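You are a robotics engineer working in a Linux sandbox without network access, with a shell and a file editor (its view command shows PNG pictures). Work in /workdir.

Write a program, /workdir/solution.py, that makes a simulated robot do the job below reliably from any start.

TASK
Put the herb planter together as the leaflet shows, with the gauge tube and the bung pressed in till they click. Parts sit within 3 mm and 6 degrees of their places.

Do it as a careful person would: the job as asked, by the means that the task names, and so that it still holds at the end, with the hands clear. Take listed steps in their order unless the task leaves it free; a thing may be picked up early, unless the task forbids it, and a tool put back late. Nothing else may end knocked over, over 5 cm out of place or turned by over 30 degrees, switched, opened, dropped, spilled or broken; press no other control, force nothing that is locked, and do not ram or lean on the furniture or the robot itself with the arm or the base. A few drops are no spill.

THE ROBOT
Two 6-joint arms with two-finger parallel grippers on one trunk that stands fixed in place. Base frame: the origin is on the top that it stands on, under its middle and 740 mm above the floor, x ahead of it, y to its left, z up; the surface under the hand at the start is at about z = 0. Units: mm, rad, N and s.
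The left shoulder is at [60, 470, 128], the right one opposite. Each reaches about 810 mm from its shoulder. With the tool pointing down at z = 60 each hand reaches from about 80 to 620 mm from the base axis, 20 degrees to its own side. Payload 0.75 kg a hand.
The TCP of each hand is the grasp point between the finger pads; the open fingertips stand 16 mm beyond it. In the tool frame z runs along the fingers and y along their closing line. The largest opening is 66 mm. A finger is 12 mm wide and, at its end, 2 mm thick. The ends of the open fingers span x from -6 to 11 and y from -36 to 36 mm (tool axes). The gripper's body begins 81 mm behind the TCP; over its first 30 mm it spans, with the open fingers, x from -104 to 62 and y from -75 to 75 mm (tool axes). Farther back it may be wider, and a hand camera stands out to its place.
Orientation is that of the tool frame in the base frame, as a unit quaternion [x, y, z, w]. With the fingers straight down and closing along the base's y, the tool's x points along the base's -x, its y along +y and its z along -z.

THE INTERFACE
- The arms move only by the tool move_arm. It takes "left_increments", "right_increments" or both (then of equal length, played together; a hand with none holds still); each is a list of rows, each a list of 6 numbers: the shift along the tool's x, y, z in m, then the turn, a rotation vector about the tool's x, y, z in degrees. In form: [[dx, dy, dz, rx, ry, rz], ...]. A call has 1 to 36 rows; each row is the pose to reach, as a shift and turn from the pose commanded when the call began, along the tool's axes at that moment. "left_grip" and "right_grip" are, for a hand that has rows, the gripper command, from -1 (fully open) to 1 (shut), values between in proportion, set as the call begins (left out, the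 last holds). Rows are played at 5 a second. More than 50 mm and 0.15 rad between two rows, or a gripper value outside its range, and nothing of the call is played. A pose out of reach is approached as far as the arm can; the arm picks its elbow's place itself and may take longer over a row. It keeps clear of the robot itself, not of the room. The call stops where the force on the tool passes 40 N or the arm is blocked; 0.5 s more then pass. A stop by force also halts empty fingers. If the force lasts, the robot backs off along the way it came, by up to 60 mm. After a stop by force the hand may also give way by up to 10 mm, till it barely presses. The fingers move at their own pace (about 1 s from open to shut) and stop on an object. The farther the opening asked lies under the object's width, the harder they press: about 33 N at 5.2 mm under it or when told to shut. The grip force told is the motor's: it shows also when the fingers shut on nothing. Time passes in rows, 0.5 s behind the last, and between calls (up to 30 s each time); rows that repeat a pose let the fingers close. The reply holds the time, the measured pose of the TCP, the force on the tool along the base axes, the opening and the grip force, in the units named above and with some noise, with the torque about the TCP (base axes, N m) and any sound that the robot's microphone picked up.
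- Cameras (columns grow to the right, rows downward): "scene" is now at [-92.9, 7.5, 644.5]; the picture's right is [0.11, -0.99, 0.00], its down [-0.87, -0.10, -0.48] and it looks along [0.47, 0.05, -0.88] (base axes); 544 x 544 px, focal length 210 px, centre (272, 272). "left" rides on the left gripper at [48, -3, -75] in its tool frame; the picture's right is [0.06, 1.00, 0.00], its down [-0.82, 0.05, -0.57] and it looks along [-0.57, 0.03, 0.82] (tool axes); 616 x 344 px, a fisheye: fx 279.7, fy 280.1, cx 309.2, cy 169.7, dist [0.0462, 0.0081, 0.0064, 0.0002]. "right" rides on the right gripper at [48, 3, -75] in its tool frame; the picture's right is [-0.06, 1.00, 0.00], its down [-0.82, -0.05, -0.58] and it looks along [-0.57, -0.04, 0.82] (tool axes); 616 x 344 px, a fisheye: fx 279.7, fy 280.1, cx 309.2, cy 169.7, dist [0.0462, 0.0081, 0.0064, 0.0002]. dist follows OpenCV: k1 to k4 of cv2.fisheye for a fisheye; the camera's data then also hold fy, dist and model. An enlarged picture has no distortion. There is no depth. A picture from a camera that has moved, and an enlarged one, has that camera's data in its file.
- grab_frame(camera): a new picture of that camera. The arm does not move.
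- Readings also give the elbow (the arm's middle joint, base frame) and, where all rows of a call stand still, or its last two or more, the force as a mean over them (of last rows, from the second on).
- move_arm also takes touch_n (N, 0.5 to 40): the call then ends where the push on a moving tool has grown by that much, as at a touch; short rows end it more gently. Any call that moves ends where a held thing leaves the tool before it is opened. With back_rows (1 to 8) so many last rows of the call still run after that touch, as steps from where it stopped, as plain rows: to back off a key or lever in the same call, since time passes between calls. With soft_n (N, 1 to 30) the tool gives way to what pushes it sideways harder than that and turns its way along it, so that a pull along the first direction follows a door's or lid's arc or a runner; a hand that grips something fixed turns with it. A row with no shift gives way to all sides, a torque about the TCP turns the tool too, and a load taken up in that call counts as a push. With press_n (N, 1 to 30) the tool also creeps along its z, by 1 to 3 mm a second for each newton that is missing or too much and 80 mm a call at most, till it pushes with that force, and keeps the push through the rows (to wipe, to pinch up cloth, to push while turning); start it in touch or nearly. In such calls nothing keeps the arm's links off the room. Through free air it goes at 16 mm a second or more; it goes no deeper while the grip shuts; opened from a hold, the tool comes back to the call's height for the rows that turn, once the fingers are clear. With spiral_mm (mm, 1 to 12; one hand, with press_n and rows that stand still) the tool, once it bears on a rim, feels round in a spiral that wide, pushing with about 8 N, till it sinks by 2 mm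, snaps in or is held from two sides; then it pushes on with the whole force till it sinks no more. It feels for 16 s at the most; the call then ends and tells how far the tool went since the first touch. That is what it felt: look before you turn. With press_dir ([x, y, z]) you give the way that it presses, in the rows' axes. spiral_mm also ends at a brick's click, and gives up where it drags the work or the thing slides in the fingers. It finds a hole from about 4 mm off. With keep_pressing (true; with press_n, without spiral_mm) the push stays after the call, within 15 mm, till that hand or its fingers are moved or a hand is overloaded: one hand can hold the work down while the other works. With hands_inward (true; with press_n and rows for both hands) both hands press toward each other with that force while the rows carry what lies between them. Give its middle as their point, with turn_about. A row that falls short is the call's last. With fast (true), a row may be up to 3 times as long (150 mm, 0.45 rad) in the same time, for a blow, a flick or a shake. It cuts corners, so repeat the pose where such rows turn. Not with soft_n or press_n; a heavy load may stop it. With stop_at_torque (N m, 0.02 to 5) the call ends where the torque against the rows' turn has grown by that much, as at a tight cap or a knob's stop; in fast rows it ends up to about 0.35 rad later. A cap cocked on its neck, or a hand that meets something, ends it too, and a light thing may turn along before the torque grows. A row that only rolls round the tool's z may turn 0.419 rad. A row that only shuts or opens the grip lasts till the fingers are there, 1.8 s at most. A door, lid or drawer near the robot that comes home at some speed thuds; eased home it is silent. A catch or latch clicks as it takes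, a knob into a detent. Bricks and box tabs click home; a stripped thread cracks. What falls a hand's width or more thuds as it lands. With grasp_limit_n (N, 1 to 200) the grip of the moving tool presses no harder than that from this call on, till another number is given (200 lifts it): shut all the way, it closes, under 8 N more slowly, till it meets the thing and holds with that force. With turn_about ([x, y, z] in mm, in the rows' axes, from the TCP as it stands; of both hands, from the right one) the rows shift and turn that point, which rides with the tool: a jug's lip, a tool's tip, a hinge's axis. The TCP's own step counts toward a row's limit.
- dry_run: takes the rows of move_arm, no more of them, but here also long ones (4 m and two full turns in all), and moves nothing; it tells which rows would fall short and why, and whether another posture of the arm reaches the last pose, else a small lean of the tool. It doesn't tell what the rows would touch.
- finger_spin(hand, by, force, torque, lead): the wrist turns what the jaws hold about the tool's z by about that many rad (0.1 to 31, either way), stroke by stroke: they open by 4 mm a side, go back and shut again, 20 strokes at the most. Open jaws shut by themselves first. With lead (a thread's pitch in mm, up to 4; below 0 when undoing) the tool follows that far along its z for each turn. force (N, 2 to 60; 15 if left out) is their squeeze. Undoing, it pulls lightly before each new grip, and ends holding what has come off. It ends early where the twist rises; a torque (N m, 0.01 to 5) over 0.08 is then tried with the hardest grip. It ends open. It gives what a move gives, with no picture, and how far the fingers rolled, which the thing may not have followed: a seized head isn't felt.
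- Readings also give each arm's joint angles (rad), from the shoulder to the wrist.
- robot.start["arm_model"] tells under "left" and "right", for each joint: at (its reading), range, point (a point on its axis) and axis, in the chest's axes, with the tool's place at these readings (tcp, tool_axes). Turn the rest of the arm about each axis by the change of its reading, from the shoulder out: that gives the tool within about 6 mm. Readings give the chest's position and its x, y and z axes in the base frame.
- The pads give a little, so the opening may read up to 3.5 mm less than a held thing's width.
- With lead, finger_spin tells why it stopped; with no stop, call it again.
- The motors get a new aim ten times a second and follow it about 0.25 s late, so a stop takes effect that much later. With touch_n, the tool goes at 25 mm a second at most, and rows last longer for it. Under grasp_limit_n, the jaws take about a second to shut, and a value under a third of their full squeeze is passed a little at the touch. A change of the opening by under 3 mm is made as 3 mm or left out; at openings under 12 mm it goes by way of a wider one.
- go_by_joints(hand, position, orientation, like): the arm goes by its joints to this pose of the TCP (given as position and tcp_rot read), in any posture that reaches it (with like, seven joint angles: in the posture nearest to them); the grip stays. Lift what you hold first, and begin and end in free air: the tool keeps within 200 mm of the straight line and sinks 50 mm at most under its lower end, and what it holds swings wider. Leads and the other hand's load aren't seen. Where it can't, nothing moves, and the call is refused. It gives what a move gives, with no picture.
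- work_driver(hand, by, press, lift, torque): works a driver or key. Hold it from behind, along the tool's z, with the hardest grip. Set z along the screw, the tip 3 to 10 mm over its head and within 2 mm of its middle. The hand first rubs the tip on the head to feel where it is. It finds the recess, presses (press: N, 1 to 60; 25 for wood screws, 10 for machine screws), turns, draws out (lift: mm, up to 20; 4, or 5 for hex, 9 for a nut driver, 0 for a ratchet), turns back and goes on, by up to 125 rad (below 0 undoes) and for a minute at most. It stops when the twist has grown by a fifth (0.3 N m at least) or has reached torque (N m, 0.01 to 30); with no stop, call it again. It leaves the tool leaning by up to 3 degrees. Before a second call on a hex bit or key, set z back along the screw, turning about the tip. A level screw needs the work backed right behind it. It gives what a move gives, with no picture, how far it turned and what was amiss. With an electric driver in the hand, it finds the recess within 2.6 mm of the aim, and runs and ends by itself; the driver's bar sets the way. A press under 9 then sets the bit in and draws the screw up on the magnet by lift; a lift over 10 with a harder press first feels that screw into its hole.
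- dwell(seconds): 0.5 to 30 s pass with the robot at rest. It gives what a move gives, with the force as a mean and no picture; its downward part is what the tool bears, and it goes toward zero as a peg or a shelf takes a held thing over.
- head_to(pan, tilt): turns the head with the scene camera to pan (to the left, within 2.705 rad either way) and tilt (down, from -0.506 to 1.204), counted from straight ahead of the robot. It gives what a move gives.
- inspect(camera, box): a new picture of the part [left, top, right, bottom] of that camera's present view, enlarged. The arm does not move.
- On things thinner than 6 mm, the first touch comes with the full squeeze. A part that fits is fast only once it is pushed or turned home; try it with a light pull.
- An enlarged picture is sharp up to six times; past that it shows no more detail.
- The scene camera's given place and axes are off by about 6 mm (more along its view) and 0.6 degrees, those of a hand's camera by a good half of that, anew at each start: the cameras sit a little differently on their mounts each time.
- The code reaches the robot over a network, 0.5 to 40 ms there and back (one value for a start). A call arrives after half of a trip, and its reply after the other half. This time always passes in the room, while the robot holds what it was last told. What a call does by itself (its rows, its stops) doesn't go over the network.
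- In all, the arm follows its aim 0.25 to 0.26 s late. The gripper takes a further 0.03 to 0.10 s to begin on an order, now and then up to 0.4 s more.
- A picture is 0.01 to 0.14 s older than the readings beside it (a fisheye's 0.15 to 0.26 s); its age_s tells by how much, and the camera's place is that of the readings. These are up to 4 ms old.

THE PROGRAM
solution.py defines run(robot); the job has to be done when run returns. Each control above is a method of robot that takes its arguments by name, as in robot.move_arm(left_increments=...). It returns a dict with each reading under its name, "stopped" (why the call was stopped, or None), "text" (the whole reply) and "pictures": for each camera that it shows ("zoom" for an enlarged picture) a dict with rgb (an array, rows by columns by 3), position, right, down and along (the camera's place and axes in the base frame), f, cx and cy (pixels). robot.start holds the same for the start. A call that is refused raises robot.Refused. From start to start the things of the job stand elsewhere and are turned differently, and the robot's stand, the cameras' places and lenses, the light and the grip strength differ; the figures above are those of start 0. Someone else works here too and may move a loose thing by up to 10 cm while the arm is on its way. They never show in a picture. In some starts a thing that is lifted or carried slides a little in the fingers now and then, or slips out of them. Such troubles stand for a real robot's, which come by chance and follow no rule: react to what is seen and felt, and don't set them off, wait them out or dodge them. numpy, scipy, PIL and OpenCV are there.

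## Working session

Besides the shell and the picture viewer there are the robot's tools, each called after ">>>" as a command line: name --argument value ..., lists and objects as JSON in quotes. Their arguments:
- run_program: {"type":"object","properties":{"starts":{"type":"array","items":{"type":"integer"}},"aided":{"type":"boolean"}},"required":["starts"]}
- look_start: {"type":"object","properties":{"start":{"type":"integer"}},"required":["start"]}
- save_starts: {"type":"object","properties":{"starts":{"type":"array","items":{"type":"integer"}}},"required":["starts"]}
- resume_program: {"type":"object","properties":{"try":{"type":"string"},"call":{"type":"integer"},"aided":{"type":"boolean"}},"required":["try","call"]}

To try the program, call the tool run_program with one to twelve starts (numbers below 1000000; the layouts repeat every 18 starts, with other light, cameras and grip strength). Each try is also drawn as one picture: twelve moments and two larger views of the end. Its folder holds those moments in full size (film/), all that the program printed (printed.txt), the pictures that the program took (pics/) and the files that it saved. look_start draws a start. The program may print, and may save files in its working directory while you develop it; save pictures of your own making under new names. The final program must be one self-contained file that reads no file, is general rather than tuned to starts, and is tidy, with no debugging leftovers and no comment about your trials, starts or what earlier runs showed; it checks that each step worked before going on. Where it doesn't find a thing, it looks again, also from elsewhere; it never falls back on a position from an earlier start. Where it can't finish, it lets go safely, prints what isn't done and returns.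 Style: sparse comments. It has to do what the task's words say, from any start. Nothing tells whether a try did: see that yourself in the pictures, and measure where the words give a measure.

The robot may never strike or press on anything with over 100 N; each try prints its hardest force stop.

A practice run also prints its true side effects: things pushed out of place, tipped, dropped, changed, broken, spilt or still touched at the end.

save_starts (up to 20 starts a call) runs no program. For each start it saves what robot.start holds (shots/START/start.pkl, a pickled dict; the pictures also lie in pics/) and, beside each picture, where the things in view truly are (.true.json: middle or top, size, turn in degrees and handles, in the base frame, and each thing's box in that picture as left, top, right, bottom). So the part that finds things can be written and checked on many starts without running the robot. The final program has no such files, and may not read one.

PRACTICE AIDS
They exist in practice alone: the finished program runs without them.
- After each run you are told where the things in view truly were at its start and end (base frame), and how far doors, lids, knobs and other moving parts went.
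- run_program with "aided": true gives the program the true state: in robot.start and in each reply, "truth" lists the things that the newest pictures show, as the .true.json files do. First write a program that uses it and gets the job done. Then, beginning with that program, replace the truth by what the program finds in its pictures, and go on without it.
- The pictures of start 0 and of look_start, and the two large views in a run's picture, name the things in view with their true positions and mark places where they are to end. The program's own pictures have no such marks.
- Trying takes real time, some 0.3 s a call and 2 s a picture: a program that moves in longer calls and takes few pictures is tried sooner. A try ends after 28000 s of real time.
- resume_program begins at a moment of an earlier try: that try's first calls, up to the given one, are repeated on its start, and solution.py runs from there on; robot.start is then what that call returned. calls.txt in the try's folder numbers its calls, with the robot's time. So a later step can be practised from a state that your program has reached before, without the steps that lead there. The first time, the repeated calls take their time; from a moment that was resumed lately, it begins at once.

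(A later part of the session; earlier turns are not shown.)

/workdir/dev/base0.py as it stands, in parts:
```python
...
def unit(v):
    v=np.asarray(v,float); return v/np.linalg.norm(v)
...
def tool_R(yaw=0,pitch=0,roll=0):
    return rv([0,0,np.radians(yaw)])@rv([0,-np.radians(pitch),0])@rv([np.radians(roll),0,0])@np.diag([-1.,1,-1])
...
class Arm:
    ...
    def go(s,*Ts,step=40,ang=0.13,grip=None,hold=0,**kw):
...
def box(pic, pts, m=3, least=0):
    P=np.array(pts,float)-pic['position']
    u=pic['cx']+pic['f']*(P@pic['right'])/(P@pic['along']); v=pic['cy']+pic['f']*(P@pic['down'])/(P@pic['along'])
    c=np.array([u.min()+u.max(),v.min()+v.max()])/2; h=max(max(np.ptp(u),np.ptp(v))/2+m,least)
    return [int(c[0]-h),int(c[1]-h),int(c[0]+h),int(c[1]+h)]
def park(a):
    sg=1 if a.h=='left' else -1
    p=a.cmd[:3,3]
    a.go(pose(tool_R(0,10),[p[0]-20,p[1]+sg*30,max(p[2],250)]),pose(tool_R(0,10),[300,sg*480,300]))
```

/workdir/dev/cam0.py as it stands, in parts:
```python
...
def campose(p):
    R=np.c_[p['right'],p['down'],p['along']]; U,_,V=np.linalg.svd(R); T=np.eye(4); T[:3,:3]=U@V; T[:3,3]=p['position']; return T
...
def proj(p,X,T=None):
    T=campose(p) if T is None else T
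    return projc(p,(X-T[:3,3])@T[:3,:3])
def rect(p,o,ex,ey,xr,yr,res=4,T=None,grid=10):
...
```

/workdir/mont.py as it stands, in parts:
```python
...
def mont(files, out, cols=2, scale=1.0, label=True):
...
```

View /workdir/tmp/a.png

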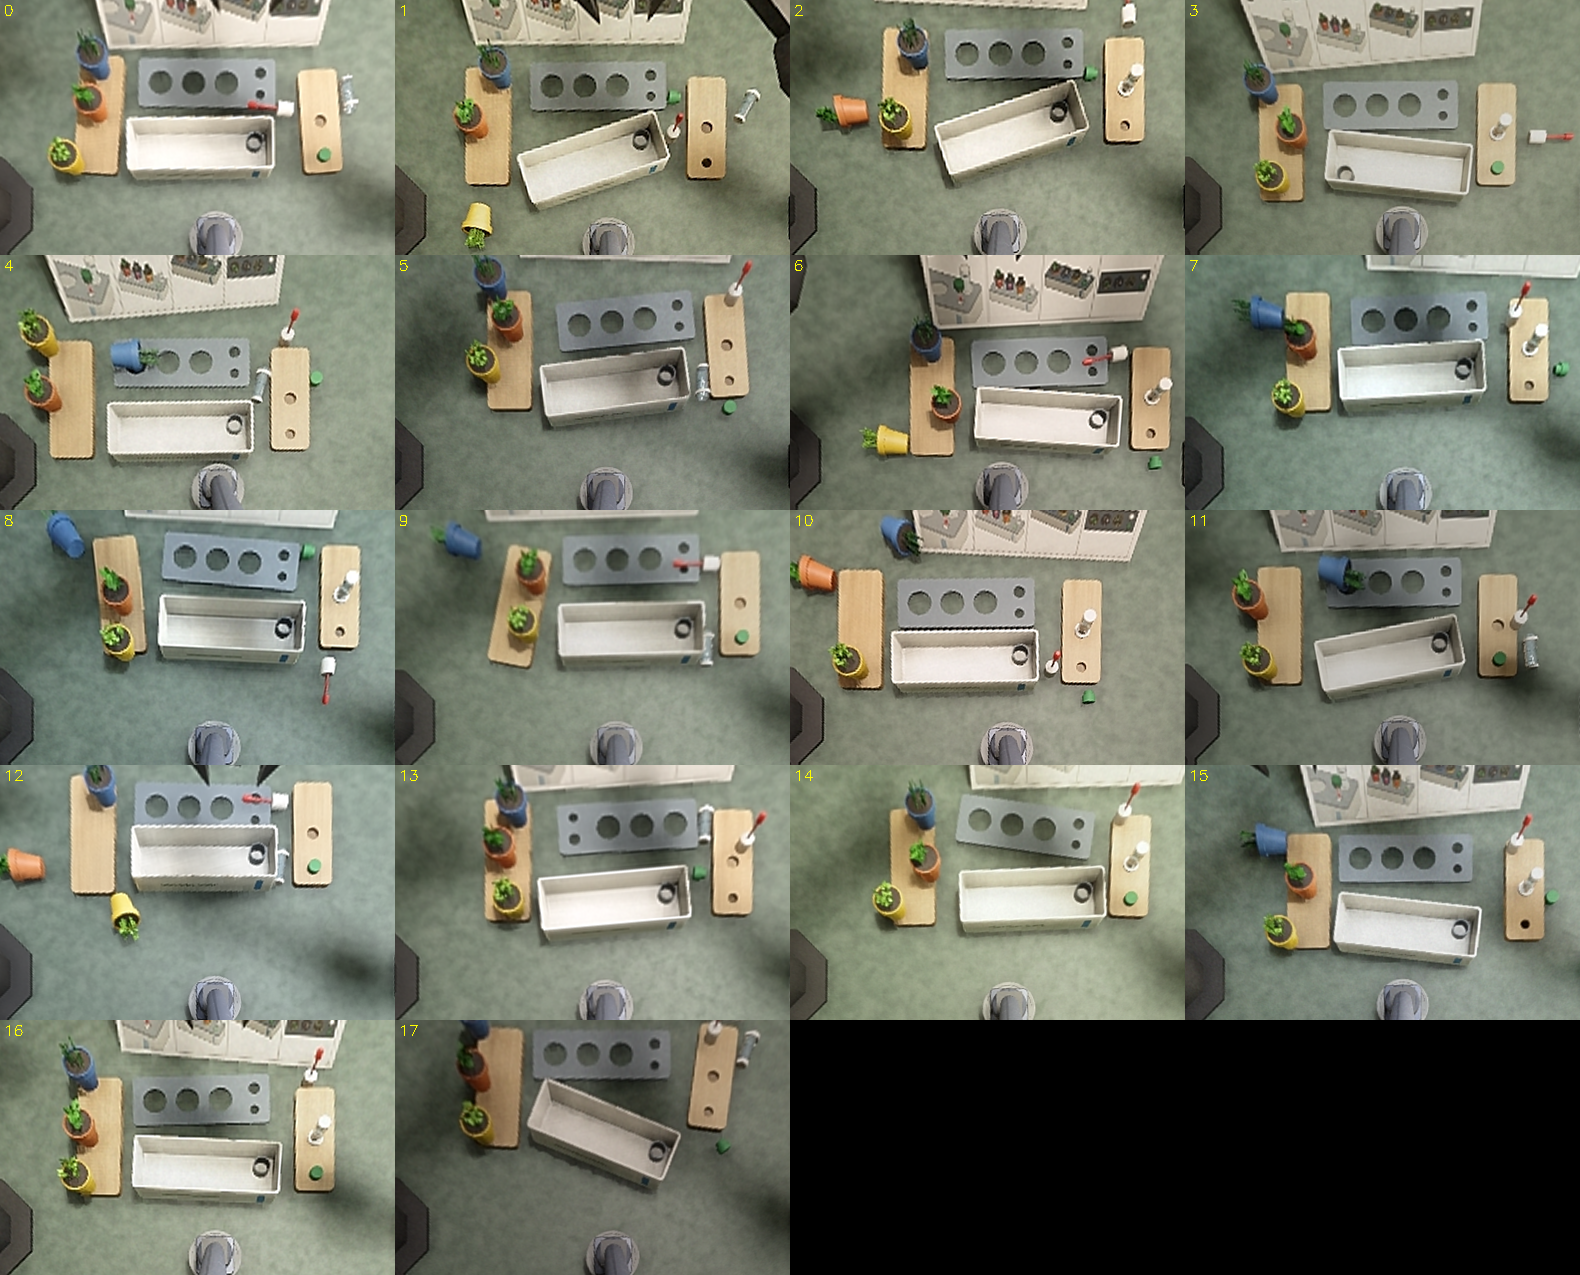

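View /workdir/tmp/b.png

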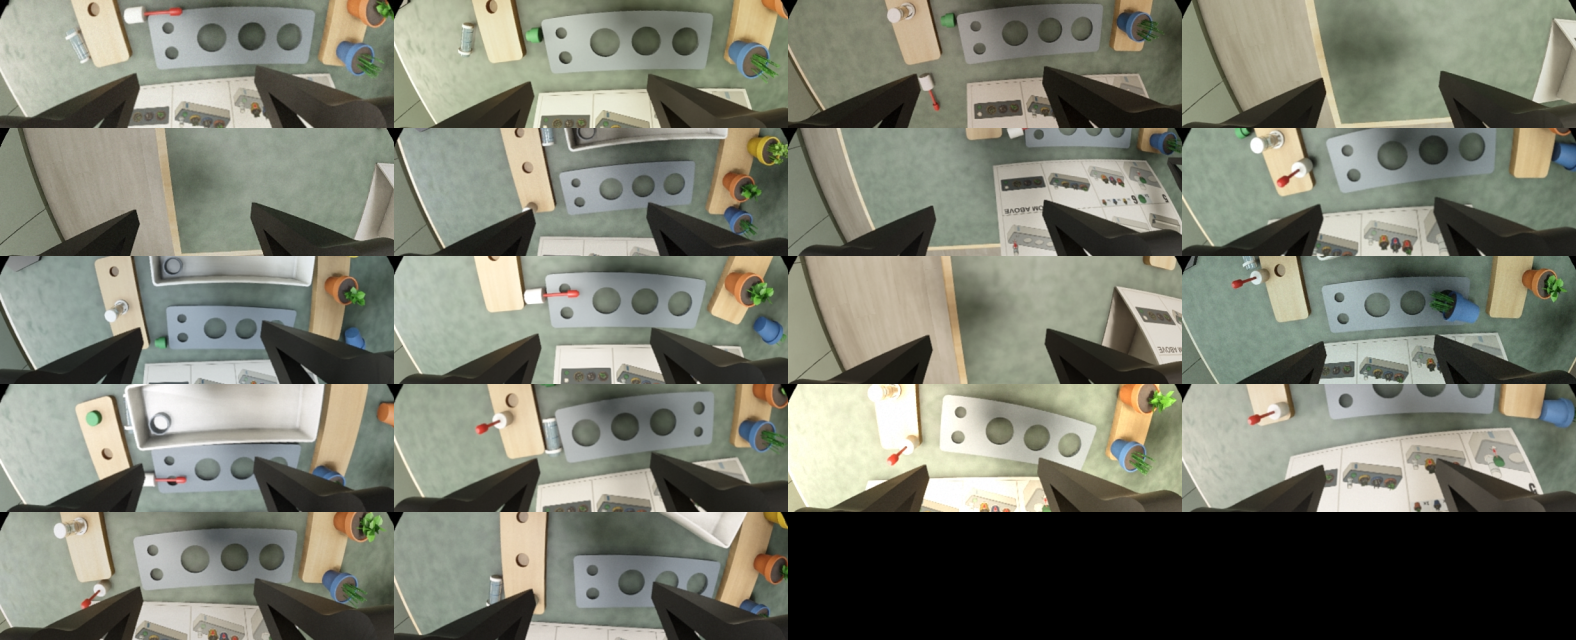

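```bash
cd /workdir; cat > dev/fit0.py <<'EOF'
from cam0 import *
from scipy.optimize import least_squares
def pose(R,p):
    T=np.eye(4); T[:3,:3]=R; T[:3,3]=p; return T
def rv(v): return Rot.from_rotvec(v).as_matrix()
def exp6(x): return pose(rv(x[3:]),x[:3])
def flat(x,y,yaw,z=0): return pose(rv([0,0,yaw]),[x,y,z])
def ap(T,X): return X@T[:3,:3].T+T[:3,3]
def ring(c,r,z,n): 
    a=np.arange(n)*2*np.pi/n; return np.c_[c[0]+r*np.cos(a),c[1]+r*np.sin(a),np.full(n,z)]
def rrect(hx,hy,r,z,nx=30,ny=10,nc=3):
    out=[]
    for k,(sx,sy) in enumerate([(1,1),(-1,1),(-1,-1),(1,-1)]):
        a=k*np.pi/2+np.linspace(0,np.pi/2,nc+2); c=np.array([sx*(hx-r),sy*(hy-r)])
        P=c+r*np.c_[np.cos(a),np.sin(a)]; out.append(P)
        n=nx if k%2==0 else ny; L=2*((hx if k%2==0 else hy)-r); d=np.array([[-1,0],[0,-1],[1,0],[0,1]][k])
        out.append(P[-1]+np.arange(1,n)[:,None]/n*L*d)
    P=np.vstack(out); return np.c_[P,np.full(len(P),z)]
def tang(P): 
    D=np.roll(P,-1,0)-np.roll(P,1,0); return D/np.linalg.norm(D,axis=1,keepdims=True)
def prep(p):
    lab=cv2.cvtColor(p['rgb'].astype(np.float32)/255,cv2.COLOR_RGB2Lab); lab[...,1:]*=2
    p['lab']=cv2.GaussianBlur(lab,(0,0),0.8)
    dark=(cv2.GaussianBlur(p['rgb'].max(2),(0,0),1.5)<75).astype(np.uint8)
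    n,lb,st,_=cv2.connectedComponentsWithStats(dark)
    big=np.isin(lb,[i for i in range(1,n) if st[i,4]>3000])
    p['mask']=cv2.dilate(big.astype(np.uint8),np.ones((7,7),np.uint8))
    p['mask'][:3]=1;p['mask'][-3:]=1;p['mask'][:,:3]=1;p['mask'][:,-3:]=1
def samp(im,uv,border=0):
    uv=uv.astype(np.float32); return cv2.remap(im,uv[...,0],uv[...,1],cv2.INTER_LINEAR,borderMode=cv2.BORDER_CONSTANT,borderValue=border)
def measure(p,C,X,D,w,sig):
    uv=proj(p,X,C); t=proj(p,X+D*0.5,C)-uv; t/=np.linalg.norm(t,axis=1,keepdims=True); n=np.c_[-t[:,1],t[:,0]]
    s=np.arange(-w-1,w+1.01,0.5); P=uv[:,None]+s[None,:,None]*n[:,None]
    prof=sum(samp(p['lab'],P+k*t[:,None]) for k in (-1.5,0,1.5))/3
    g=np.linalg.norm(prof[:,2:]-prof[:,:-2],axis=2); s=s[1:-1]
    m=samp(p['mask'].astype(np.float32),P,1)[:,1:-1]>0
    pk=(g[:,1:-1]>=g[:,:-2])&(g[:,1:-1]>g[:,2:])&~m[:,1:-1]
    sc=np.where(pk,np.minimum(g[:,1:-1],6)*np.exp(-s[1:-1]**2/(2*sig**2)),0)
    k=sc.argmax(1)+1; i=np.arange(len(k)); a,b,c=g[i,k-1],g[i,k],g[i,k+1]
    off=s[k]+0.5*np.clip(0.5*(a-c)/np.minimum(a-2*b+c,-1e-6),-1,1)
    ok=(sc.max(1)>1.0)&~m[:,len(s)//2]
    return uv+off[:,None]*n,n,ok
G0=dict(dx=135,dy=47.5,dr=8,h0=-92,h1=-27,h2=38,hr=23.4,tx=105,ty=21,tr=11.3,bx=105,by=-22,br=9.3,kx=135,ky=47.5,kr=8,kbx=135,kby=47.5,wx=105,wy=21,wz=25,wo=16.5,wi=14,kz=59.5,kbz=1)
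def model(G,Td,Tt,C):
    cur=[rrect(G['dx'],G['dy'],G['dr'],13)]+[ring((G[k],0),G['hr'],13,24)[::-1] for k in ('h0','h1','h2')]+[ring((G['tx'],G['ty']),G['tr'],13,16)[::-1],ring((G['bx'],G['by']),G['br'],13,16)[::-1]]
    X=[ap(Td,c) for c in cur]
    cur2=[rrect(G['kx'],G['ky'],G['kr'],G['kz']),rrect(G['kbx'],G['kby'],G['kr'],G['kbz']),ring((G['wx'],G['wy']),G['wo'],G['wz'],24),ring((G['wx'],G['wy']),G['wi'],G['wz'],24)[::-1]]
    X+=[ap(Tt,c) for c in cur2]
    D=[tang(x) for x in X]; vis=[]
    for k,(x,d) in enumerate(zip(X,D)):
        out=np.cross(d,[0,0,1]); facing=np.sum(out*(C[:3,3]-x),1)>0
        v=np.ones(len(x),bool)
        if k in (6,8,9): v=~facing
        if k==7: v=facing
        if k!=6 and k!=7:
            c=ap(np.linalg.inv(Tt),C[:3,3]); y=ap(np.linalg.inv(Tt),x); q=y+(c-y)*((60-y[:,2])/(c[2]-y[:,2]))[:,None]
            v&=((abs(q[:,0])<129)&(abs(q[:,1])<41)) if k>7 else ~((abs(q[:,0])<138)&(abs(q[:,1])<51))
        vis.append(v)
    return np.vstack(X),np.vstack(D),np.concatenate(vis)
def draw(p,C,X,ok,M=None,sc=2):
    im=cv2.resize(p['rgb'][...,::-1],None,fx=sc,fy=sc,interpolation=cv2.INTER_CUBIC)
    for u in proj(p,X[ok],C): cv2.circle(im,tuple(np.round((u+0.5)*sc-0.5).astype(int)),1,(0,0,255),-1)
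    return im
def fitcam(p,C,G,Td,Tt,sched=((30,20),(25,15),(20,10),(12,6),(8,4),(5,2),(4,1.5),(3,1))):
    for w,sig in sched:
        X,D,v=model(G,Td,Tt,C); M,n,ok=measure(p,C,X,D,w,sig); ok&=v
        if ok.sum()<30: return C,0
        f=lambda x:np.r_[np.sum((proj(p,X[ok],C@exp6(x))-M[ok])*n[ok],1),x[:3]/30*sig,x[3:]/0.1*sig]
        r=least_squares(f,np.zeros(6),loss='cauchy',f_scale=sig/2,x_scale=[1,1,1,.005,.005,.005]); C=C@exp6(r.x)
    uv=proj(p,X,C); inim=v&(samp(p['mask'].astype(np.float32),uv[None],1)[0]==0)
    return C,(abs(r.fun[:-6])<0.8).sum()/max(1,inim.sum())
EOF
cat > tmp/x.py <<'EOF'
import sys; sys.path[:0]=['dev','.']
from fit0 import *; from mont import mont
d=pickle.load(open('runs/006_start9/data.pkl','rb'))
Td=flat(377,-31,np.radians(-89)); Tt=flat(217,-29,np.radians(-89))
V=[];ims=[]
rng=np.random.default_rng(0)
for e in d:
    if e[0] not in('left','right'): continue
    p=e[2]['pictures'][e[0]]; prep(p); C0=campose(p)
    best=(None,-1)
    for k in range(25):
        C,q=fitcam(p,C0@exp6(np.r_[0,0,0,rng.normal(0,0.04*(k>0),3)]),G0,Td,Tt)
        if q>best[1]: best=(C,q)
        if q>0.65: break
    C,q=best
    print(e[0],k,round(q,2),np.round(C[:3,3]-C0[:3,3],1),np.round(Rot.from_matrix(C[:3,:3]@C0[:3,:3].T).as_rotvec(degrees=True),1))
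    V.append(dict(h=e[0],p=p,C=C,C0=C0,q=q,r=e[2],mv=e[1],cmd=e[3]))
    X,D,v=model(G0,Td,Tt,C); ims.append(draw(p,C,X,v,sc=1))
pickle.dump(V,open('tmp/V.pkl','wb')); mont(ims[::5],'tmp/a.png',2)
EOF
time python3 tmp/x.py
```

```text
right 1 0.9 [-0.7  7.7  7.3] [ 0.1 -3.1  3.9]
right 0 0.88 [2.6 3.4 4. ] [-0.3 -3.9  4.3]
right 2 0.79 [0.3 8.  4.5] [ 0.5 -3.1  4. ]
right 3 0.92 [-2.6  4.6  4.2] [ 0.3 -3.   4. ]
right 0 0.83 [1.3 4.1 1.1] [ 0.1 -3.6  3.3]
right 1 0.85 [0.  7.6 6.7] [ 0.2 -3.1  4.5]
right 0 0.9 [1.1 0.9 1.4] [-0.1 -4.4  3.8]
right 0 0.9 [-0.5  4.6  4.2] [ 0.4 -3.1  3.8]
right 2 0.86 [-3.5  1.3  2.9] [-0.  -3.9  4.4]
right 0 0.92 [-2.6  2.8  1.3] [ 0.6 -3.1  3.7]
right 0 0.92 [-3.5  4.5  3.3] [ 0.5 -3.   3.8]
right 1 0.94 [-2.5  2.7  4.7] [ 0.2 -3.4  4. ]
right 1 0.96 [0.  1.6 3.7] [ 0.1 -4.2  3.9]
right 0 0.85 [1.6 8.4 5.2] [ 0.4 -3.4  3.5]
left 0 0.9 [ 2.7 -1.5 -1.5] [0.3 0.3 1.3]
left 0 0.81 [-2.3 -1.8 -0.5] [0.9 0.1 0.9]
left 0 0.86 [ 3.5  0.8 -2.2] [-0.1 -0.1  0.9]
left 0 0.86 [ 1.7 -1.3 -3.1] [0.2 0.9 1.4]
left 0 0.92 [ 4.1  1.8 -2.1] [ 0.  -0.1  0.9]
left 0 0.86 [ 0.6 -1.6 -2.3] [0.3 0.3 1.2]
left 0 0.91 [ 3.7 -2.4 -1.5] [0.5 0.1 1.4]
left 0 0.87 [ 1.3 -1.5 -2.7] [0.4 0.4 1.4]
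left 0 0.79 [-0.1 -1.1 -2.6] [0.5 0.  0.9]
left 0 0.88 [-0.4 -0.7 -3.1] [0.3 0.6 1.5]
left 0 0.91 [ 2.6 -2.4 -1.5] [0.5 0.7 1.3]
left 0 0.9 [ 3.6  1.6 -2.9] [0.2 0.  1. ]
left 0 0.89 [ 0.5 -1.  -2.6] [0.5 0.1 1. ]
left 0 0.94 [ 2.1 -2.1 -2.4] [0.5 0.3 1.1]
real	0m7.645s
user	0m7.238s
sys	0m0.581s
```

View /workdir/tmp/a.png

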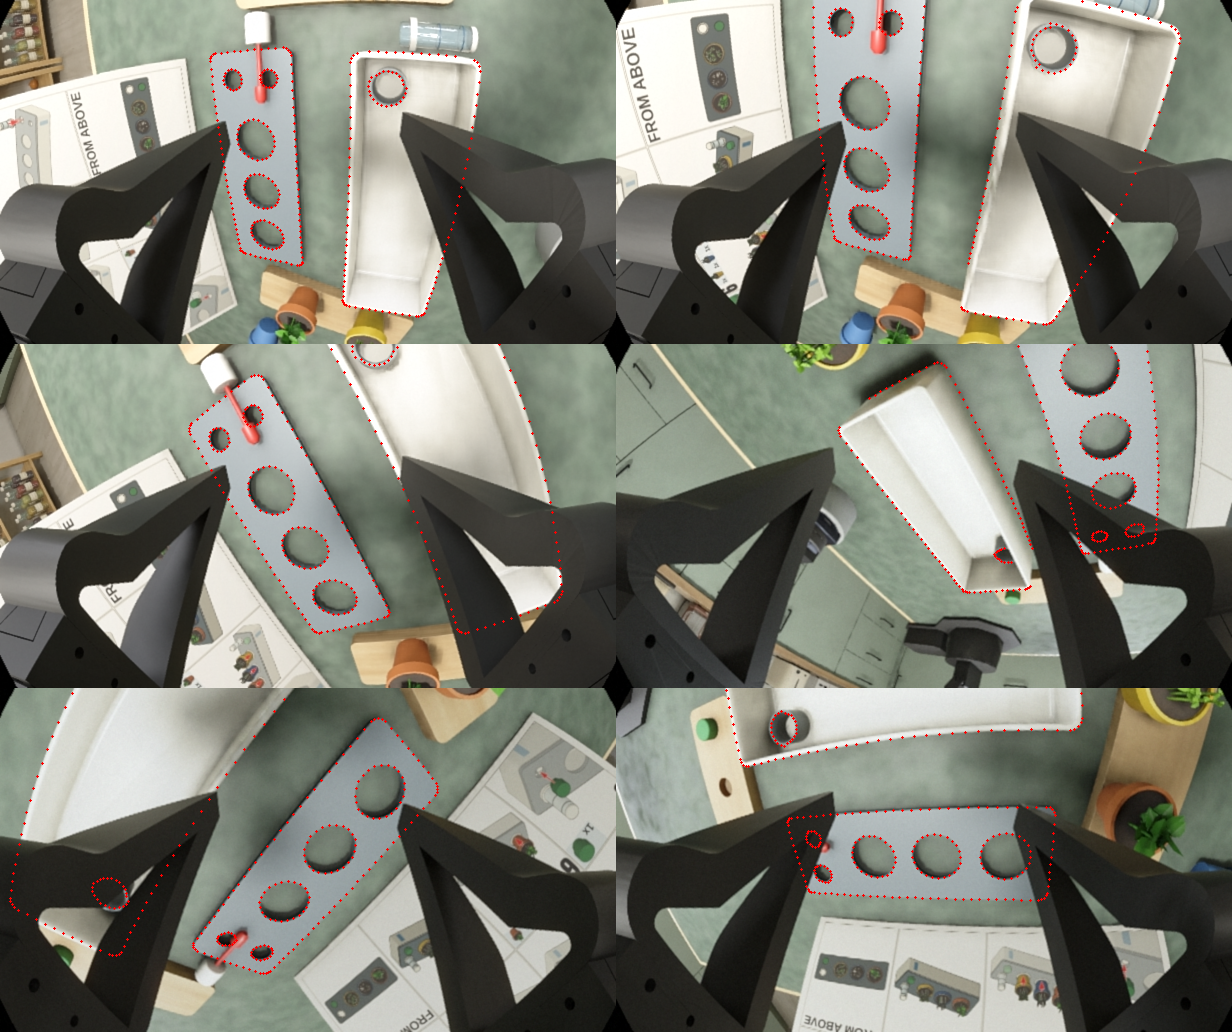

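```bash
cd /workdir; cat > tmp/x2.py <<'EOF'
import sys; sys.path[:0]=['dev','.']
from fit0 import *
from scipy.sparse import lil_matrix
V=pickle.load(open('tmp/V.pkl','rb'))
G=dict(G0); keys=[k for k in G if k not in('dx','kbz')]
Td=flat(377,-31,np.radians(-89)); tt=np.array([217,-29,np.radians(-89)])
for it in range(4):
    Tt=flat(*tt); obs=[]
    for v in V:
        X,D,vis=model(G,Td,Tt,v['C']); M,n,ok=measure(v['p'],v['C'],X,D,3,1.5); ok&=vis; obs.append((M[ok],n[ok],ok))
    nk=len(keys)
    def f(x):
        g=dict(G); 
        for k,a in zip(keys,x): g[k]=G[k]+a
        X=model(g,Td,flat(*(tt+x[nk:nk+3]*[1,1,.01])),V[0]['C'])[0]
        return np.concatenate([np.sum((proj(v['p'],X[ok],v['C']@exp6(x[nk+3+6*i:nk+9+6*i]*[1,1,1,.005,.005,.005]))-M)*n,1) for i,(v,(M,n,ok)) in enumerate(zip(V,obs))])
    N=sum(len(o[0]) for o in obs); S=np.zeros((N,nk+3+6*len(V))); S[:,:nk+3]=1; a=0
    for i,o in enumerate(obs): S[a:a+len(o[0]),nk+3+6*i:nk+9+6*i]=1; a+=len(o[0])
    r=least_squares(f,np.zeros(S.shape[1]),loss='cauchy',f_scale=0.3,jac_sparsity=S,max_nfev=15)
    for k,a in zip(keys,r.x): G[k]+=a
    tt=tt+r.x[nk:nk+3]*[1,1,.01]
    for i,v in enumerate(V): v['C']=v['C']@exp6(r.x[nk+3+6*i:nk+9+6*i]*[1,1,1,.005,.005,.005])
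    print(np.median(abs(r.fun)),tt[:2],np.degrees(tt[2]))
print({k:round(float(v),2) for k,v in G.items()})
pickle.dump(V,open('tmp/V2.pkl','wb'))
EOF
time python3 tmp/x2.py
cat > tmp/x3.py <<'EOF'
import sys; sys.path[:0]=['dev','.']
from fit0 import *
np.set_printoptions(linewidth=200,suppress=True,precision=2)
V=pickle.load(open('tmp/V2.pkl','rb')); st=pickle.load(open('shots/9/start.pkl','rb'))
J=[0,1,3,4,5,6]
def fk(h,q):
    m=st['arm_model'][h]; T=pose(np.eye(3),[0,0,128]); fr=[]
    for j,a in zip(J,q):
        ax=np.array(m['axis'][j]); ax/=np.linalg.norm(ax); p=np.array(m['point'][j]); fr.append((T[:3,:3]@ax,ap(T,p)))
        R=rv(ax*(a-m['at'][j])); T=T@pose(R,p-R@p)
    U,_,W=np.linalg.svd(np.array(m['tool_axes']).T)
    return T@pose(U@W,m['tcp']),fr
def log6(T): return np.r_[T[:3,3],Rot.from_matrix(T[:3,:3]).as_rotvec(degrees=True)]
for h in('right','left'):
    vs=[v for v in V if v['h']==h]
    Q=np.array([np.array(v['r'][h+'_joint angles'])[J] for v in vs])
    Tr=[pose(Rot.from_quat(v['r'][h+'_tcp_rot']).as_matrix(),v['r'][h+'_position']) for v in vs]
    print(h,'fk-read',np.std([log6(np.linalg.inv(fk(h,q)[0])@T) for q,T in zip(Q,Tr)],0),np.mean([log6(np.linalg.inv(fk(h,q)[0])@T) for q,T in zip(Q,Tr)],0))
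    print('mount',np.mean([log6(np.linalg.inv(T)@v['C0']) for T,v in zip(Tr,vs)],0),np.std([log6(np.linalg.inv(T)@v['C0']) for T,v in zip(Tr,vs)],0))
    def res(x):
        out=[]
        for q,v in zip(Q,vs):
            C=flat(x[12],x[13],x[14]/100)@fk(h,q+np.radians(x[:6]))[0]@np.linalg.inv(fk(h,q)[0])@v['C0']@exp6(np.r_[x[6:9],np.radians(x[9:12])])
            out.append(np.r_[C[:3,3]-v['C'][:3,3],Rot.from_matrix(C[:3,:3]@v['C'][:3,:3].T).as_rotvec(degrees=True)])
        return np.array(out)
    r=least_squares(lambda x:np.r_[(res(x)*[1,1,1,4,4,4]).ravel(),x[:6]/5,x[6:9]/3,x[9:12]/.4,x[12:15]*2],np.zeros(15))
    print(r.x); print(np.c_[res(r.x),[v['mv'][h+'_contact_force'] for v in vs]])
EOF
python3 tmp/x3.py
```

```text
0.15531112659562546 [217.02384611 -29.52613275] -88.97860442516958
0.1390013194551801 [217.06097337 -29.73797578] -88.96521014028444
0.13398662956236543 [217.06225406 -29.83430225] -88.96072539797603
0.13207214940959022 [217.07912384 -29.89076153] -88.9575207949626
{'dx': 135.0, 'dy': 47.63, 'dr': 8.63, 'h0': -92.04, 'h1': -27.08, 'h2': 37.9, 'hr': 23.18, 'tx': 104.89, 'ty': 19.93, 'tr': 11.03, 'bx': 104.78, 'by': -22.09, 'br': 9.08, 'kx': 135.21, 'ky': 47.54, 'kr': 8.22, 'kbx': 135.21, 'kby': 47.07, 'wx': 104.79, 'wy': 21.1, 'wz': 24.73, 'wo': 16.04, 'wi': 14.16, 'kz': 59.62, 'kbz': 1.0}
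real	0m10.737s
user	0m10.540s
sys	0m0.365s
Traceback (most recent call last):
  File "/workdir/tmp/x3.py", line 16, in <module>
    Q=np.array([np.array(v['r'][h+'_joint angles'])[J] for v in vs])
                         ~~~~~~^^^^^^^^^^^^^^^^^^^
KeyError: 'right_joint angles'
```

```bash
cd /workdir; python3 -c "
import pickle
V=pickle.load(open('tmp/V2.pkl','rb')); print(V[0]['r'].keys())"; sed -i "s/v\['r'\]/v['mv']/g" tmp/x3.py; python3 tmp/x3.py
```

```text
dict_keys(['stopped', 'text', 'taken', 'truth', 'pictures'])
right fk-read [0.18 0.23 0.3  0.07 0.05 0.08] [ 0.07 -0.18 -0.02 -0.01 -0.01 -0.03]
mount [ 47.67   4.12 -74.44 -26.85 -28.48  90.21] [0.63 0.26 0.21 0.05 0.06 0.04]
[ 1.78  0.46 -0.86 -3.   -1.79 -2.16 -1.4   0.5  -4.24  0.09 -0.02 -0.01 -0.19 -0.05 -0.92]
[[  0.2   -1.17  -0.71   0.12   0.02   0.28  -4.    -7.    -2.  ]
 [  0.     0.51   0.38   0.08   0.1   -0.18   0.6    1.2    4.  ]
 [  0.57   0.32   0.94  -0.1    0.2    0.12  -4.1   -7.4   -2.4 ]
 [ -0.08  -0.75  -0.57   0.09   0.02   0.11   3.6    8.6    1.  ]
 [  0.07   0.05   0.73   0.14   0.06   0.01  -7.1   -8.    -3.5 ]
 [  0.1   -0.53  -0.34  -0.07  -0.19  -0.12   5.2    9.8    1.  ]
 [  0.53   0.72   0.3    0.08   0.22  -0.11   5.9    7.3    1.2 ]
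 [ -0.52   0.5   -0.03  -0.18  -0.28  -0.11  -5.5   -9.7   -3.9 ]
 [  0.67  -0.11  -0.65   0.03  -0.01  -0.07   4.2    8.     0.4 ]
 [ -0.17   0.5    0.13  -0.05  -0.08  -0.01  -5.9  -11.4   -3.  ]
 [  0.18  -0.13   0.03  -0.07   0.09   0.     1.2    1.6   -4.1 ]
 [ -0.65  -0.22  -0.71   0.01  -0.15   0.1    4.4    9.4    1.8 ]
 [  0.27   0.69   0.47  -0.14   0.12  -0.07   2.6    5.5   -0.1 ]
 [ -0.41  -0.21   0.13  -0.02  -0.09   0.07  -4.8   -9.    -4.3 ]]
left fk-read [0.22 0.16 0.37 0.06 0.07 0.06] [-0.15  0.02 -0.02  0.   -0.05  0.01]
mount [ 47.86  -2.45 -75.44 -28.07 -26.47  83.58] [0.49 0.32 0.11 0.05 0.07 0.05]
[-0.2   0.07  0.34 -0.08  0.11  0.93  0.88  2.33  2.09 -0.1  -0.15 -0.14 -0.05 -0.36  0.02]
[[  0.5    0.14  -0.58  -0.12  -0.02  -0.15  -4.2   10.9   -3.9 ]
 [  1.54   0.57  -1.1   -0.12   0.4    0.07  -3.3    2.9   -3.6 ]
 [  0.44  -0.33   0.68   0.09   0.11   0.14  -2.9    8.6   -2.1 ]
 [ -1.31  -0.41   1.21   0.36  -0.31  -0.32  -5.5    8.7   -2.5 ]
 [ -0.08  -0.69   0.06   0.18   0.11   0.22  -0.4    1.3    1.3 ]
 [ -0.03   0.2    0.08  -0.13   0.02  -0.03   3.1   -9.1    0.4 ]
 [ -0.2    1.36  -0.73  -0.34  -0.13  -0.18  -4.2   11.1   -2.6 ]
 [ -1.26  -0.02  -0.11   0.1   -0.28  -0.09  -1.2    2.9   -3.6 ]
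 [  0.32  -0.34   0.17   0.07   0.29   0.17   5.5  -10.5    1.7 ]
 [ -0.23  -0.22   0.33   0.1   -0.32  -0.24   3.5  -10.2    0.1 ]
 [  0.03   1.3   -0.52  -0.1   -0.07  -0.15   5.    -7.3   -0.1 ]
 [  0.5   -0.73  -0.05   0.21   0.26   0.14  -6.1    9.1   -2.3 ]
 [ -0.45  -0.12  -0.38  -0.18  -0.01   0.11   3.7  -12.5    1.6 ]
 [  0.42   0.72   0.64  -0.34   0.11  -0.06   3.5  -10.2    2.  ]]
```

```bash
cd /workdir; cat > dev/t2.py <<'EOF'
def run(robot):
    L,R=Arm(robot,'left'),Arm(robot,'right')
    park(L); park(R)
    out=[]
    robot.head_to(pan=0,tilt=1.05)
    r=robot.grab_frame(camera='scene'); pic=r['pictures']['scene']; out.append(('scene',r))
    T={t['name']:np.array(t['centre']) for t in r['truth']}
    for g in (-1,-0.5,0,0.5,1):
        mv=R.go(R.cmd,grip=g,hold=8); out.append(('fing',mv,robot.grab_frame(camera='right'))); print(g,mv['right_width'])
    p=np.array([190,-20,230]); v=unit(p+[0,-60,0]-pic['position']); z=unit(np.array([0,1.,0])-v*v[1]); 
    R.go(pose(tool_R(80,40),[230,-200,260]))
    for name,x,g in (('side',np.cross(z,v),1),('front',v,1),('front',v,-1),('side',np.cross(z,v),-1)):
        mv=R.go(pose(np.c_[x,np.cross(z,x),z],p),grip=g,hold=8)
        out.append((name,mv,robot.inspect(camera='scene',box=box(pic,[p+[0,-110,0]],least=65))))
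    R.go(pose(tool_R(80,40),[230,-200,260]))
    for n in ['level float','gauge tube','filler bung']:
        for yaw in (0,70):
            mv=R.go(pose(tool_R(yaw,0),T[n]*[1,1,0]+[0,0,130]),pose(tool_R(yaw,0),T[n]*[1,1,0]+[0,0,90]),hold=2)
            out.append((n,mv,robot.grab_frame(camera='right'),robot.inspect(camera='right',box=[200,0,420,160])))
            mv=R.go(pose(tool_R(yaw,0),T[n]*[1,1,0]+[0,0,130]))
    pickle.dump(out,open('data.pkl','wb'))
EOF
cat dev/base0.py dev/t2.py > solution.py; python3 - <<'EOF'
import sys; sys.path[:0]=['dev','.']
from fit0 import *
np.set_printoptions(linewidth=200,suppress=True,precision=2)
for s in range(0,18,3):
    d=pickle.load(open(f'shots/{s}/start.pkl','rb'))
    for h in ('left','right'):
        T=np.linalg.inv(pose(Rot.from_quat(d[h+'_tcp_rot']).as_matrix(),d[h+'_position']))@campose(d['pictures'][h]); print(s,h,T[:3,3],Rot.from_matrix(T[:3,:3]).as_rotvec(degrees=True),d['pictures'][h]['f'],d['pictures'][h]['cx'],d['arm_model'][h]['point'][1],end=' | ')
    print()
EOF
```

```text
0 left [ 48.4   -2.58 -75.65] [-28.01 -26.5   83.53] 279.7 309.2 [60.0, 470.0, 0.0] | 0 right [ 47.29   1.74 -74.55] [-26.79 -28.62  90.25] 279.7 309.2 [60.0, -470.0, 0.0] | 
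3 left [ 48.4   -2.39 -75.55] [-28.06 -26.41  83.67] 279.7 309.2 [60.0, 470.0, 0.0] | 3 right [ 48.04   1.44 -74.54] [-26.84 -28.49  90.24] 279.7 309.2 [60.0, -470.0, 0.0] | 
6 left [ 47.79  -3.04 -75.17] [-28.12 -26.48  83.67] 279.7 309.2 [60.0, 470.0, 0.0] | 6 right [ 48.68   3.7  -74.44] [-26.72 -28.49  90.29] 279.7 309.2 [60.0, -470.0, 0.0] | 
9 left [ 47.14  -2.58 -75.65] [-27.99 -26.41  83.54] 279.7 309.2 [60.0, 470.0, 0.0] | 9 right [ 48.87   3.6  -74.46] [-26.81 -28.46  90.22] 279.7 309.2 [60.0, -470.0, 0.0] | 
12 left [ 47.3   -2.39 -75.56] [-28.13 -26.45  83.52] 279.7 309.2 [60.0, 470.0, 0.0] | 12 right [ 49.38   2.9  -74.46] [-27.   -28.45  90.17] 279.7 309.2 [60.0, -470.0, 0.0] | 
15 left [ 47.9   -2.53 -75.75] [-28.06 -26.37  83.68] 279.7 309.2 [60.0, 470.0, 0.0] | 15 right [ 49.13   2.05 -74.25] [-26.8  -28.57  90.27] 279.7 309.2 [60.0, -470.0, 0.0] | 
```

>>> run_program --starts '[1]' --aided true

```text
start 1: the program ran to its end; ended at 61 s after 48 calls; force stops 0; side effects: none; picture: runs/007_start1/film.png
truly, at the start (base frame, mm): planter tank middle [159.0, 28.0, 30.0], turned -71.0 degrees; planter deck middle [319.0, 21.0, 7.0], turned -89.0 degrees; basil seedling middle [227.0, 255.0, 62.0], turned -15.0 degrees; chive seedling middle [324.0, 210.0, 62.0], turned 85.0 degrees; cress seedling middle [31.0, 255.0, 27.0], turned -103.0 degrees; level float middle [221.0, -126.0, 45.0], turned -36.0 degrees; gauge tube middle [281.0, -277.0, 13.0], turned -118.0 degrees; filler bung middle [297.0, -131.0, 13.0], turned -3.0 degrees; planter leaflet middle [505.0, 60.0, 133.0], turned -89.0 degrees; gauge board middle [235.0, -195.0, 9.0], turned -90.0 degrees; seedling board middle [235.0, 240.0, 9.0], turned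 -90.0 degrees
truly, at the end (base frame, mm): planter tank middle [159.0, 28.0, 30.0], turned -71.0 degrees; planter deck middle [319.0, 21.0, 7.0], turned -89.0 degrees; basil seedling middle [227.0, 255.0, 62.0], turned -15.0 degrees; chive seedling middle [324.0, 210.0, 62.0], turned 85.0 degrees; cress seedling middle [31.0, 255.0, 27.0], turned -103.0 degrees; level float middle [221.0, -126.0, 45.0], turned -36.0 degrees; gauge tube middle [281.0, -277.0, 13.0], turned -118.0 degrees; filler bung middle [297.0, -131.0, 13.0], turned -3.0 degrees; gauge board middle [235.0, -195.0, 9.0], turned -90.0 degrees; planter leaflet middle [505.0, 60.0, 133.0], turned -89.0 degrees; seedling board middle [235.0, 240.0, 9.0], turned -90.0 degrees
-1 66.1
-0.5 49.9
0 33.1
0.5 17.1
1 0.0
['right hand out of reach, approached as far as the arm can: row 13 (row 13: joint 6 at its end (1 is at the shoulder); short by 3.0 mm and 0.14 rad)']
['right hand out of reach, approached as far as the arm can: row 2 (row 2: joint 6 at its end (1 is at the shoulder); short by 4.0 mm and 0.105 rad)']
```

```bash
cd /workdir; cat >> tmp/x3.py <<'EOF'
    print('ALT')
    Ms=[np.linalg.inv(T)@v['C0'] for T,v in zip(Tr,vs)]
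    print(np.c_[[m[:3,3] for m in Ms],Q])
    def res(x):
        out=[]
        for q,v,T in zip(Q,vs,Tr):
            C=flat(x[12],x[13],x[14]/100)@fk(h,q+np.radians(x[:6]))[0]@np.linalg.inv(fk(h,q)[0])@T@Ms[0]@exp6(np.r_[x[6:9],np.radians(x[9:12])])
            out.append(np.r_[C[:3,3]-v['C'][:3,3],Rot.from_matrix(C[:3,:3]@v['C'][:3,:3].T).as_rotvec(degrees=True)])
        return np.array(out)
    r0=r; r=least_squares(lambda x:np.r_[(res(x)*[1,1,1,4,4,4]).ravel(),x[:6]/5,x[6:9]/3,x[9:12]/.4,x[12:15]*2],np.zeros(15))
    print(r.x,res(r.x).std(0),r.cost,r0.cost)
EOF
python3 tmp/x3.py | grep -A16 ALT
cat > tmp/x4.py <<'EOF'
import sys; sys.path[:0]=['dev','.']
from fit0 import *; from mont import mont
d=pickle.load(open('runs/007_start1/data.pkl','rb'))
ims=[]
for e in d:
    if e[0] in('side','front'):
        R=Rot.from_quat(e[1]['right_tcp_rot']).as_matrix(); p=e[1]['right_position']
        im=rect(e[2]['pictures']['zoom'],p,-R[:,2],R[:,0] if e[0]=='side' else R[:,1],(-40,260),(-125,115),res=2.6)
        ims.append((255*(im/255.)**0.6).astype(np.uint8))
mont(ims,'tmp/a.png',2)
EOF
python3 tmp/x4.py
```

```text
ALT
[[ 47.22   4.06 -74.76   1.18   0.13   1.58  -0.29   1.53  -0.32]
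 [ 47.36   4.41 -74.31   0.9    0.17   1.7    0.07   1.19  -0.57]
 [ 46.8    3.87 -74.73   1.09   0.29   1.45  -0.17   1.7   -0.85]
 [ 48.02   4.57 -74.46   1.14   0.28   1.45  -0.2    1.6    0.34]
 [ 47.11   3.91 -74.33   0.88   0.38   1.27   0.15   1.72  -0.56]
 [ 47.12   4.13 -74.57   1.1    0.28   1.51  -0.22   1.37  -0.49]
 [ 48.22   4.05 -73.96   0.9    0.15   1.7    0.29   1.19  -0.41]
 [ 47.44   4.34 -74.46   1.06   0.45   1.16  -0.1    1.65  -0.35]
 [ 48.91   3.76 -74.21   0.98   0.02   1.93   0.04   0.99   0.6 ]
 [ 47.88   4.23 -74.28   1.02   0.56   1.12   0.01   1.72   0.15]
 [ 48.12   4.38 -74.66   1.12   0.52   1.1   -0.19   1.79   0.07]
 [ 48.45   4.05 -74.53   1.13   0.07   1.67  -0.19   1.27   0.59]
 [ 47.98   4.36 -74.32   1.01   0.04   1.68   0.02   1.2   -0.09]
 [ 46.76   3.63 -74.52   1.02   0.33   1.31  -0.     1.66  -1.13]]
[ 1.93  0.48 -0.76 -3.02 -1.89 -2.06 -2.36  0.13 -4.71  0.14 -0.05 -0.01 -0.21 -0.01 -0.96] [0.44 0.63 0.49 0.08 0.16 0.14] 15.520910724001917 13.250651484654899
left fk-read [0.22 0.16 0.37 0.06 0.07 0.06] [-0.15  0.02 -0.02  0.   -0.05  0.01]
--
ALT
[[ 47.49  -2.16 -75.48   1.13   0.56   0.94  -0.12   1.55   0.1 ]
 [ 48.04  -2.73 -75.6    0.86   0.41   1.19   0.3    1.72  -1.26]
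 [ 47.37  -2.67 -75.19   1.19   0.42   1.31  -0.32   1.36   0.79]
 [ 48.09  -2.4  -75.53   0.99   0.41   1.17   0.24   1.52  -0.87]
 [ 47.06  -2.8  -75.47   1.16   0.32   1.48  -0.12   1.31   0.93]
 [ 48.34  -1.92 -75.39   1.19   0.26   1.62  -0.23   1.2   -0.5 ]
 [ 47.65  -2.03 -75.32   1.19   0.67   0.89  -0.21   1.73   0.26]
 [ 48.59  -2.49 -75.45   1.12   0.63   0.91  -0.05   1.9   -0.9 ]
 [ 48.09  -2.61 -75.62   1.03   0.39   1.27   0.07   1.58  -0.84]
 [ 48.45  -2.1  -75.36   1.1    0.38   1.41  -0.13   1.42  -1.06]
 [ 47.3   -2.55 -75.53   0.97   0.36   1.29   0.25   1.32  -0.12]
 [ 47.77  -3.09 -75.42   1.     0.46   1.13   0.24   1.48   0.81]
 [ 48.48  -2.58 -75.33   1.28   0.47   1.23  -0.34   1.49  -0.86]
 [ 47.28  -2.16 -75.45   1.19   0.33   1.33  -0.15   1.25   0.04]]
[-0.28  0.04  0.21 -0.05  0.28  0.96  0.2   1.4   2.5  -0.12 -0.09 -0.07 -0.02 -0.35 -0.12] [0.78 0.66 0.61 0.18 0.24 0.17] 24.38667414155328 22.67054775040601
```

View /workdir/tmp/a.png

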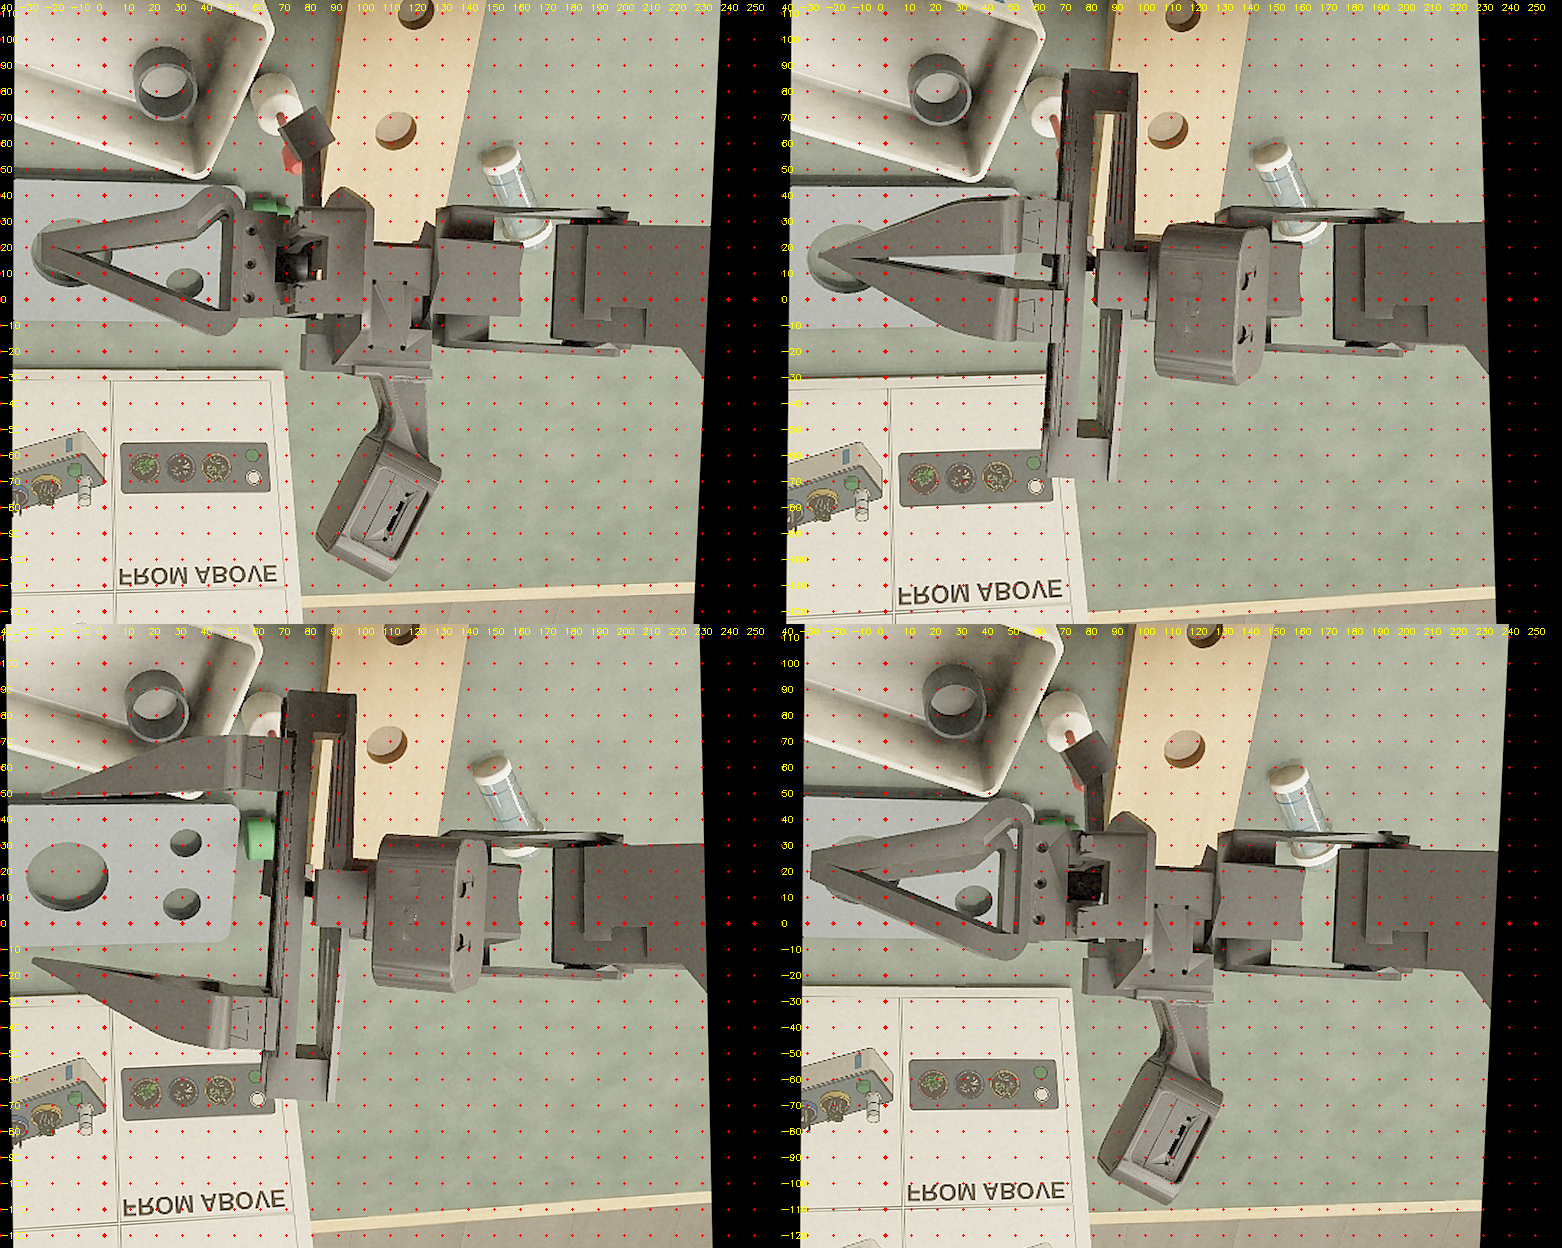

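```bash
cd /workdir; cat > tmp/x4.py <<'EOF'
import sys; sys.path[:0]=['dev','.']
from fit0 import *; from mont import mont
np.set_printoptions(linewidth=200,suppress=True,precision=2)
d=pickle.load(open('runs/007_start1/data.pkl','rb'))
ims=[e[3]['pictures']['zoom']['rgb'][...,::-1] for e in d if len(e)==4]
print(ims[0].shape,{k:v for k,v in d[-1][3]['pictures']['zoom'].items() if k!='rgb'},campose(d[-1][2]['pictures']['right']))
mont(ims,'tmp/a.png',3,0.9)
ims=[(255*(e[2]['pictures']['right']['rgb'][...,::-1]/255.)**0.6).astype(np.uint8)[60:,100:520] for e in d if e[0]=='fing']
mont(ims[::2],'tmp/b.png',3,1.2)
V=pickle.load(open('tmp/V2.pkl','rb'))
for h in('left','right'):
    vs=[v for v in V if v['h']==h]
    A=np.vstack([np.c_[Rot.from_quat(v['mv'][h+'_tcp_rot']).as_matrix(),np.eye(3)] for v in vs]); b=np.concatenate([v['C0'][:3,3]-v['mv'][h+'_position'] for v in vs])
    x=np.linalg.lstsq(A,b,rcond=None)[0]; print(x,np.std(A@x-b))
EOF
python3 tmp/x4.py
```

```text
(616, 616, 3) {'position': array([ 279.4, -171. ,  172.7]), 'right': array([-0.92,  0.4 ,  0.01]), 'down': array([0.33, 0.74, 0.59]), 'along': array([ 0.23,  0.54, -0.81]), 'f': 666.1, 'cx': 305.4, 'cy': 556.9, 'age_s': 0.184} [[  -0.92    0.33    0.23  279.4 ]
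 [   0.4     0.74    0.54 -171.  ]
 [   0.01    0.59   -0.81  172.7 ]
 [   0.      0.      0.      1.  ]]
[ 48.01  -2.92 -74.38   0.64  -0.04   1.12] 0.13603088707478597
[ 47.87   3.03 -75.02  -1.11   0.58  -0.68] 0.13374536423545866
```

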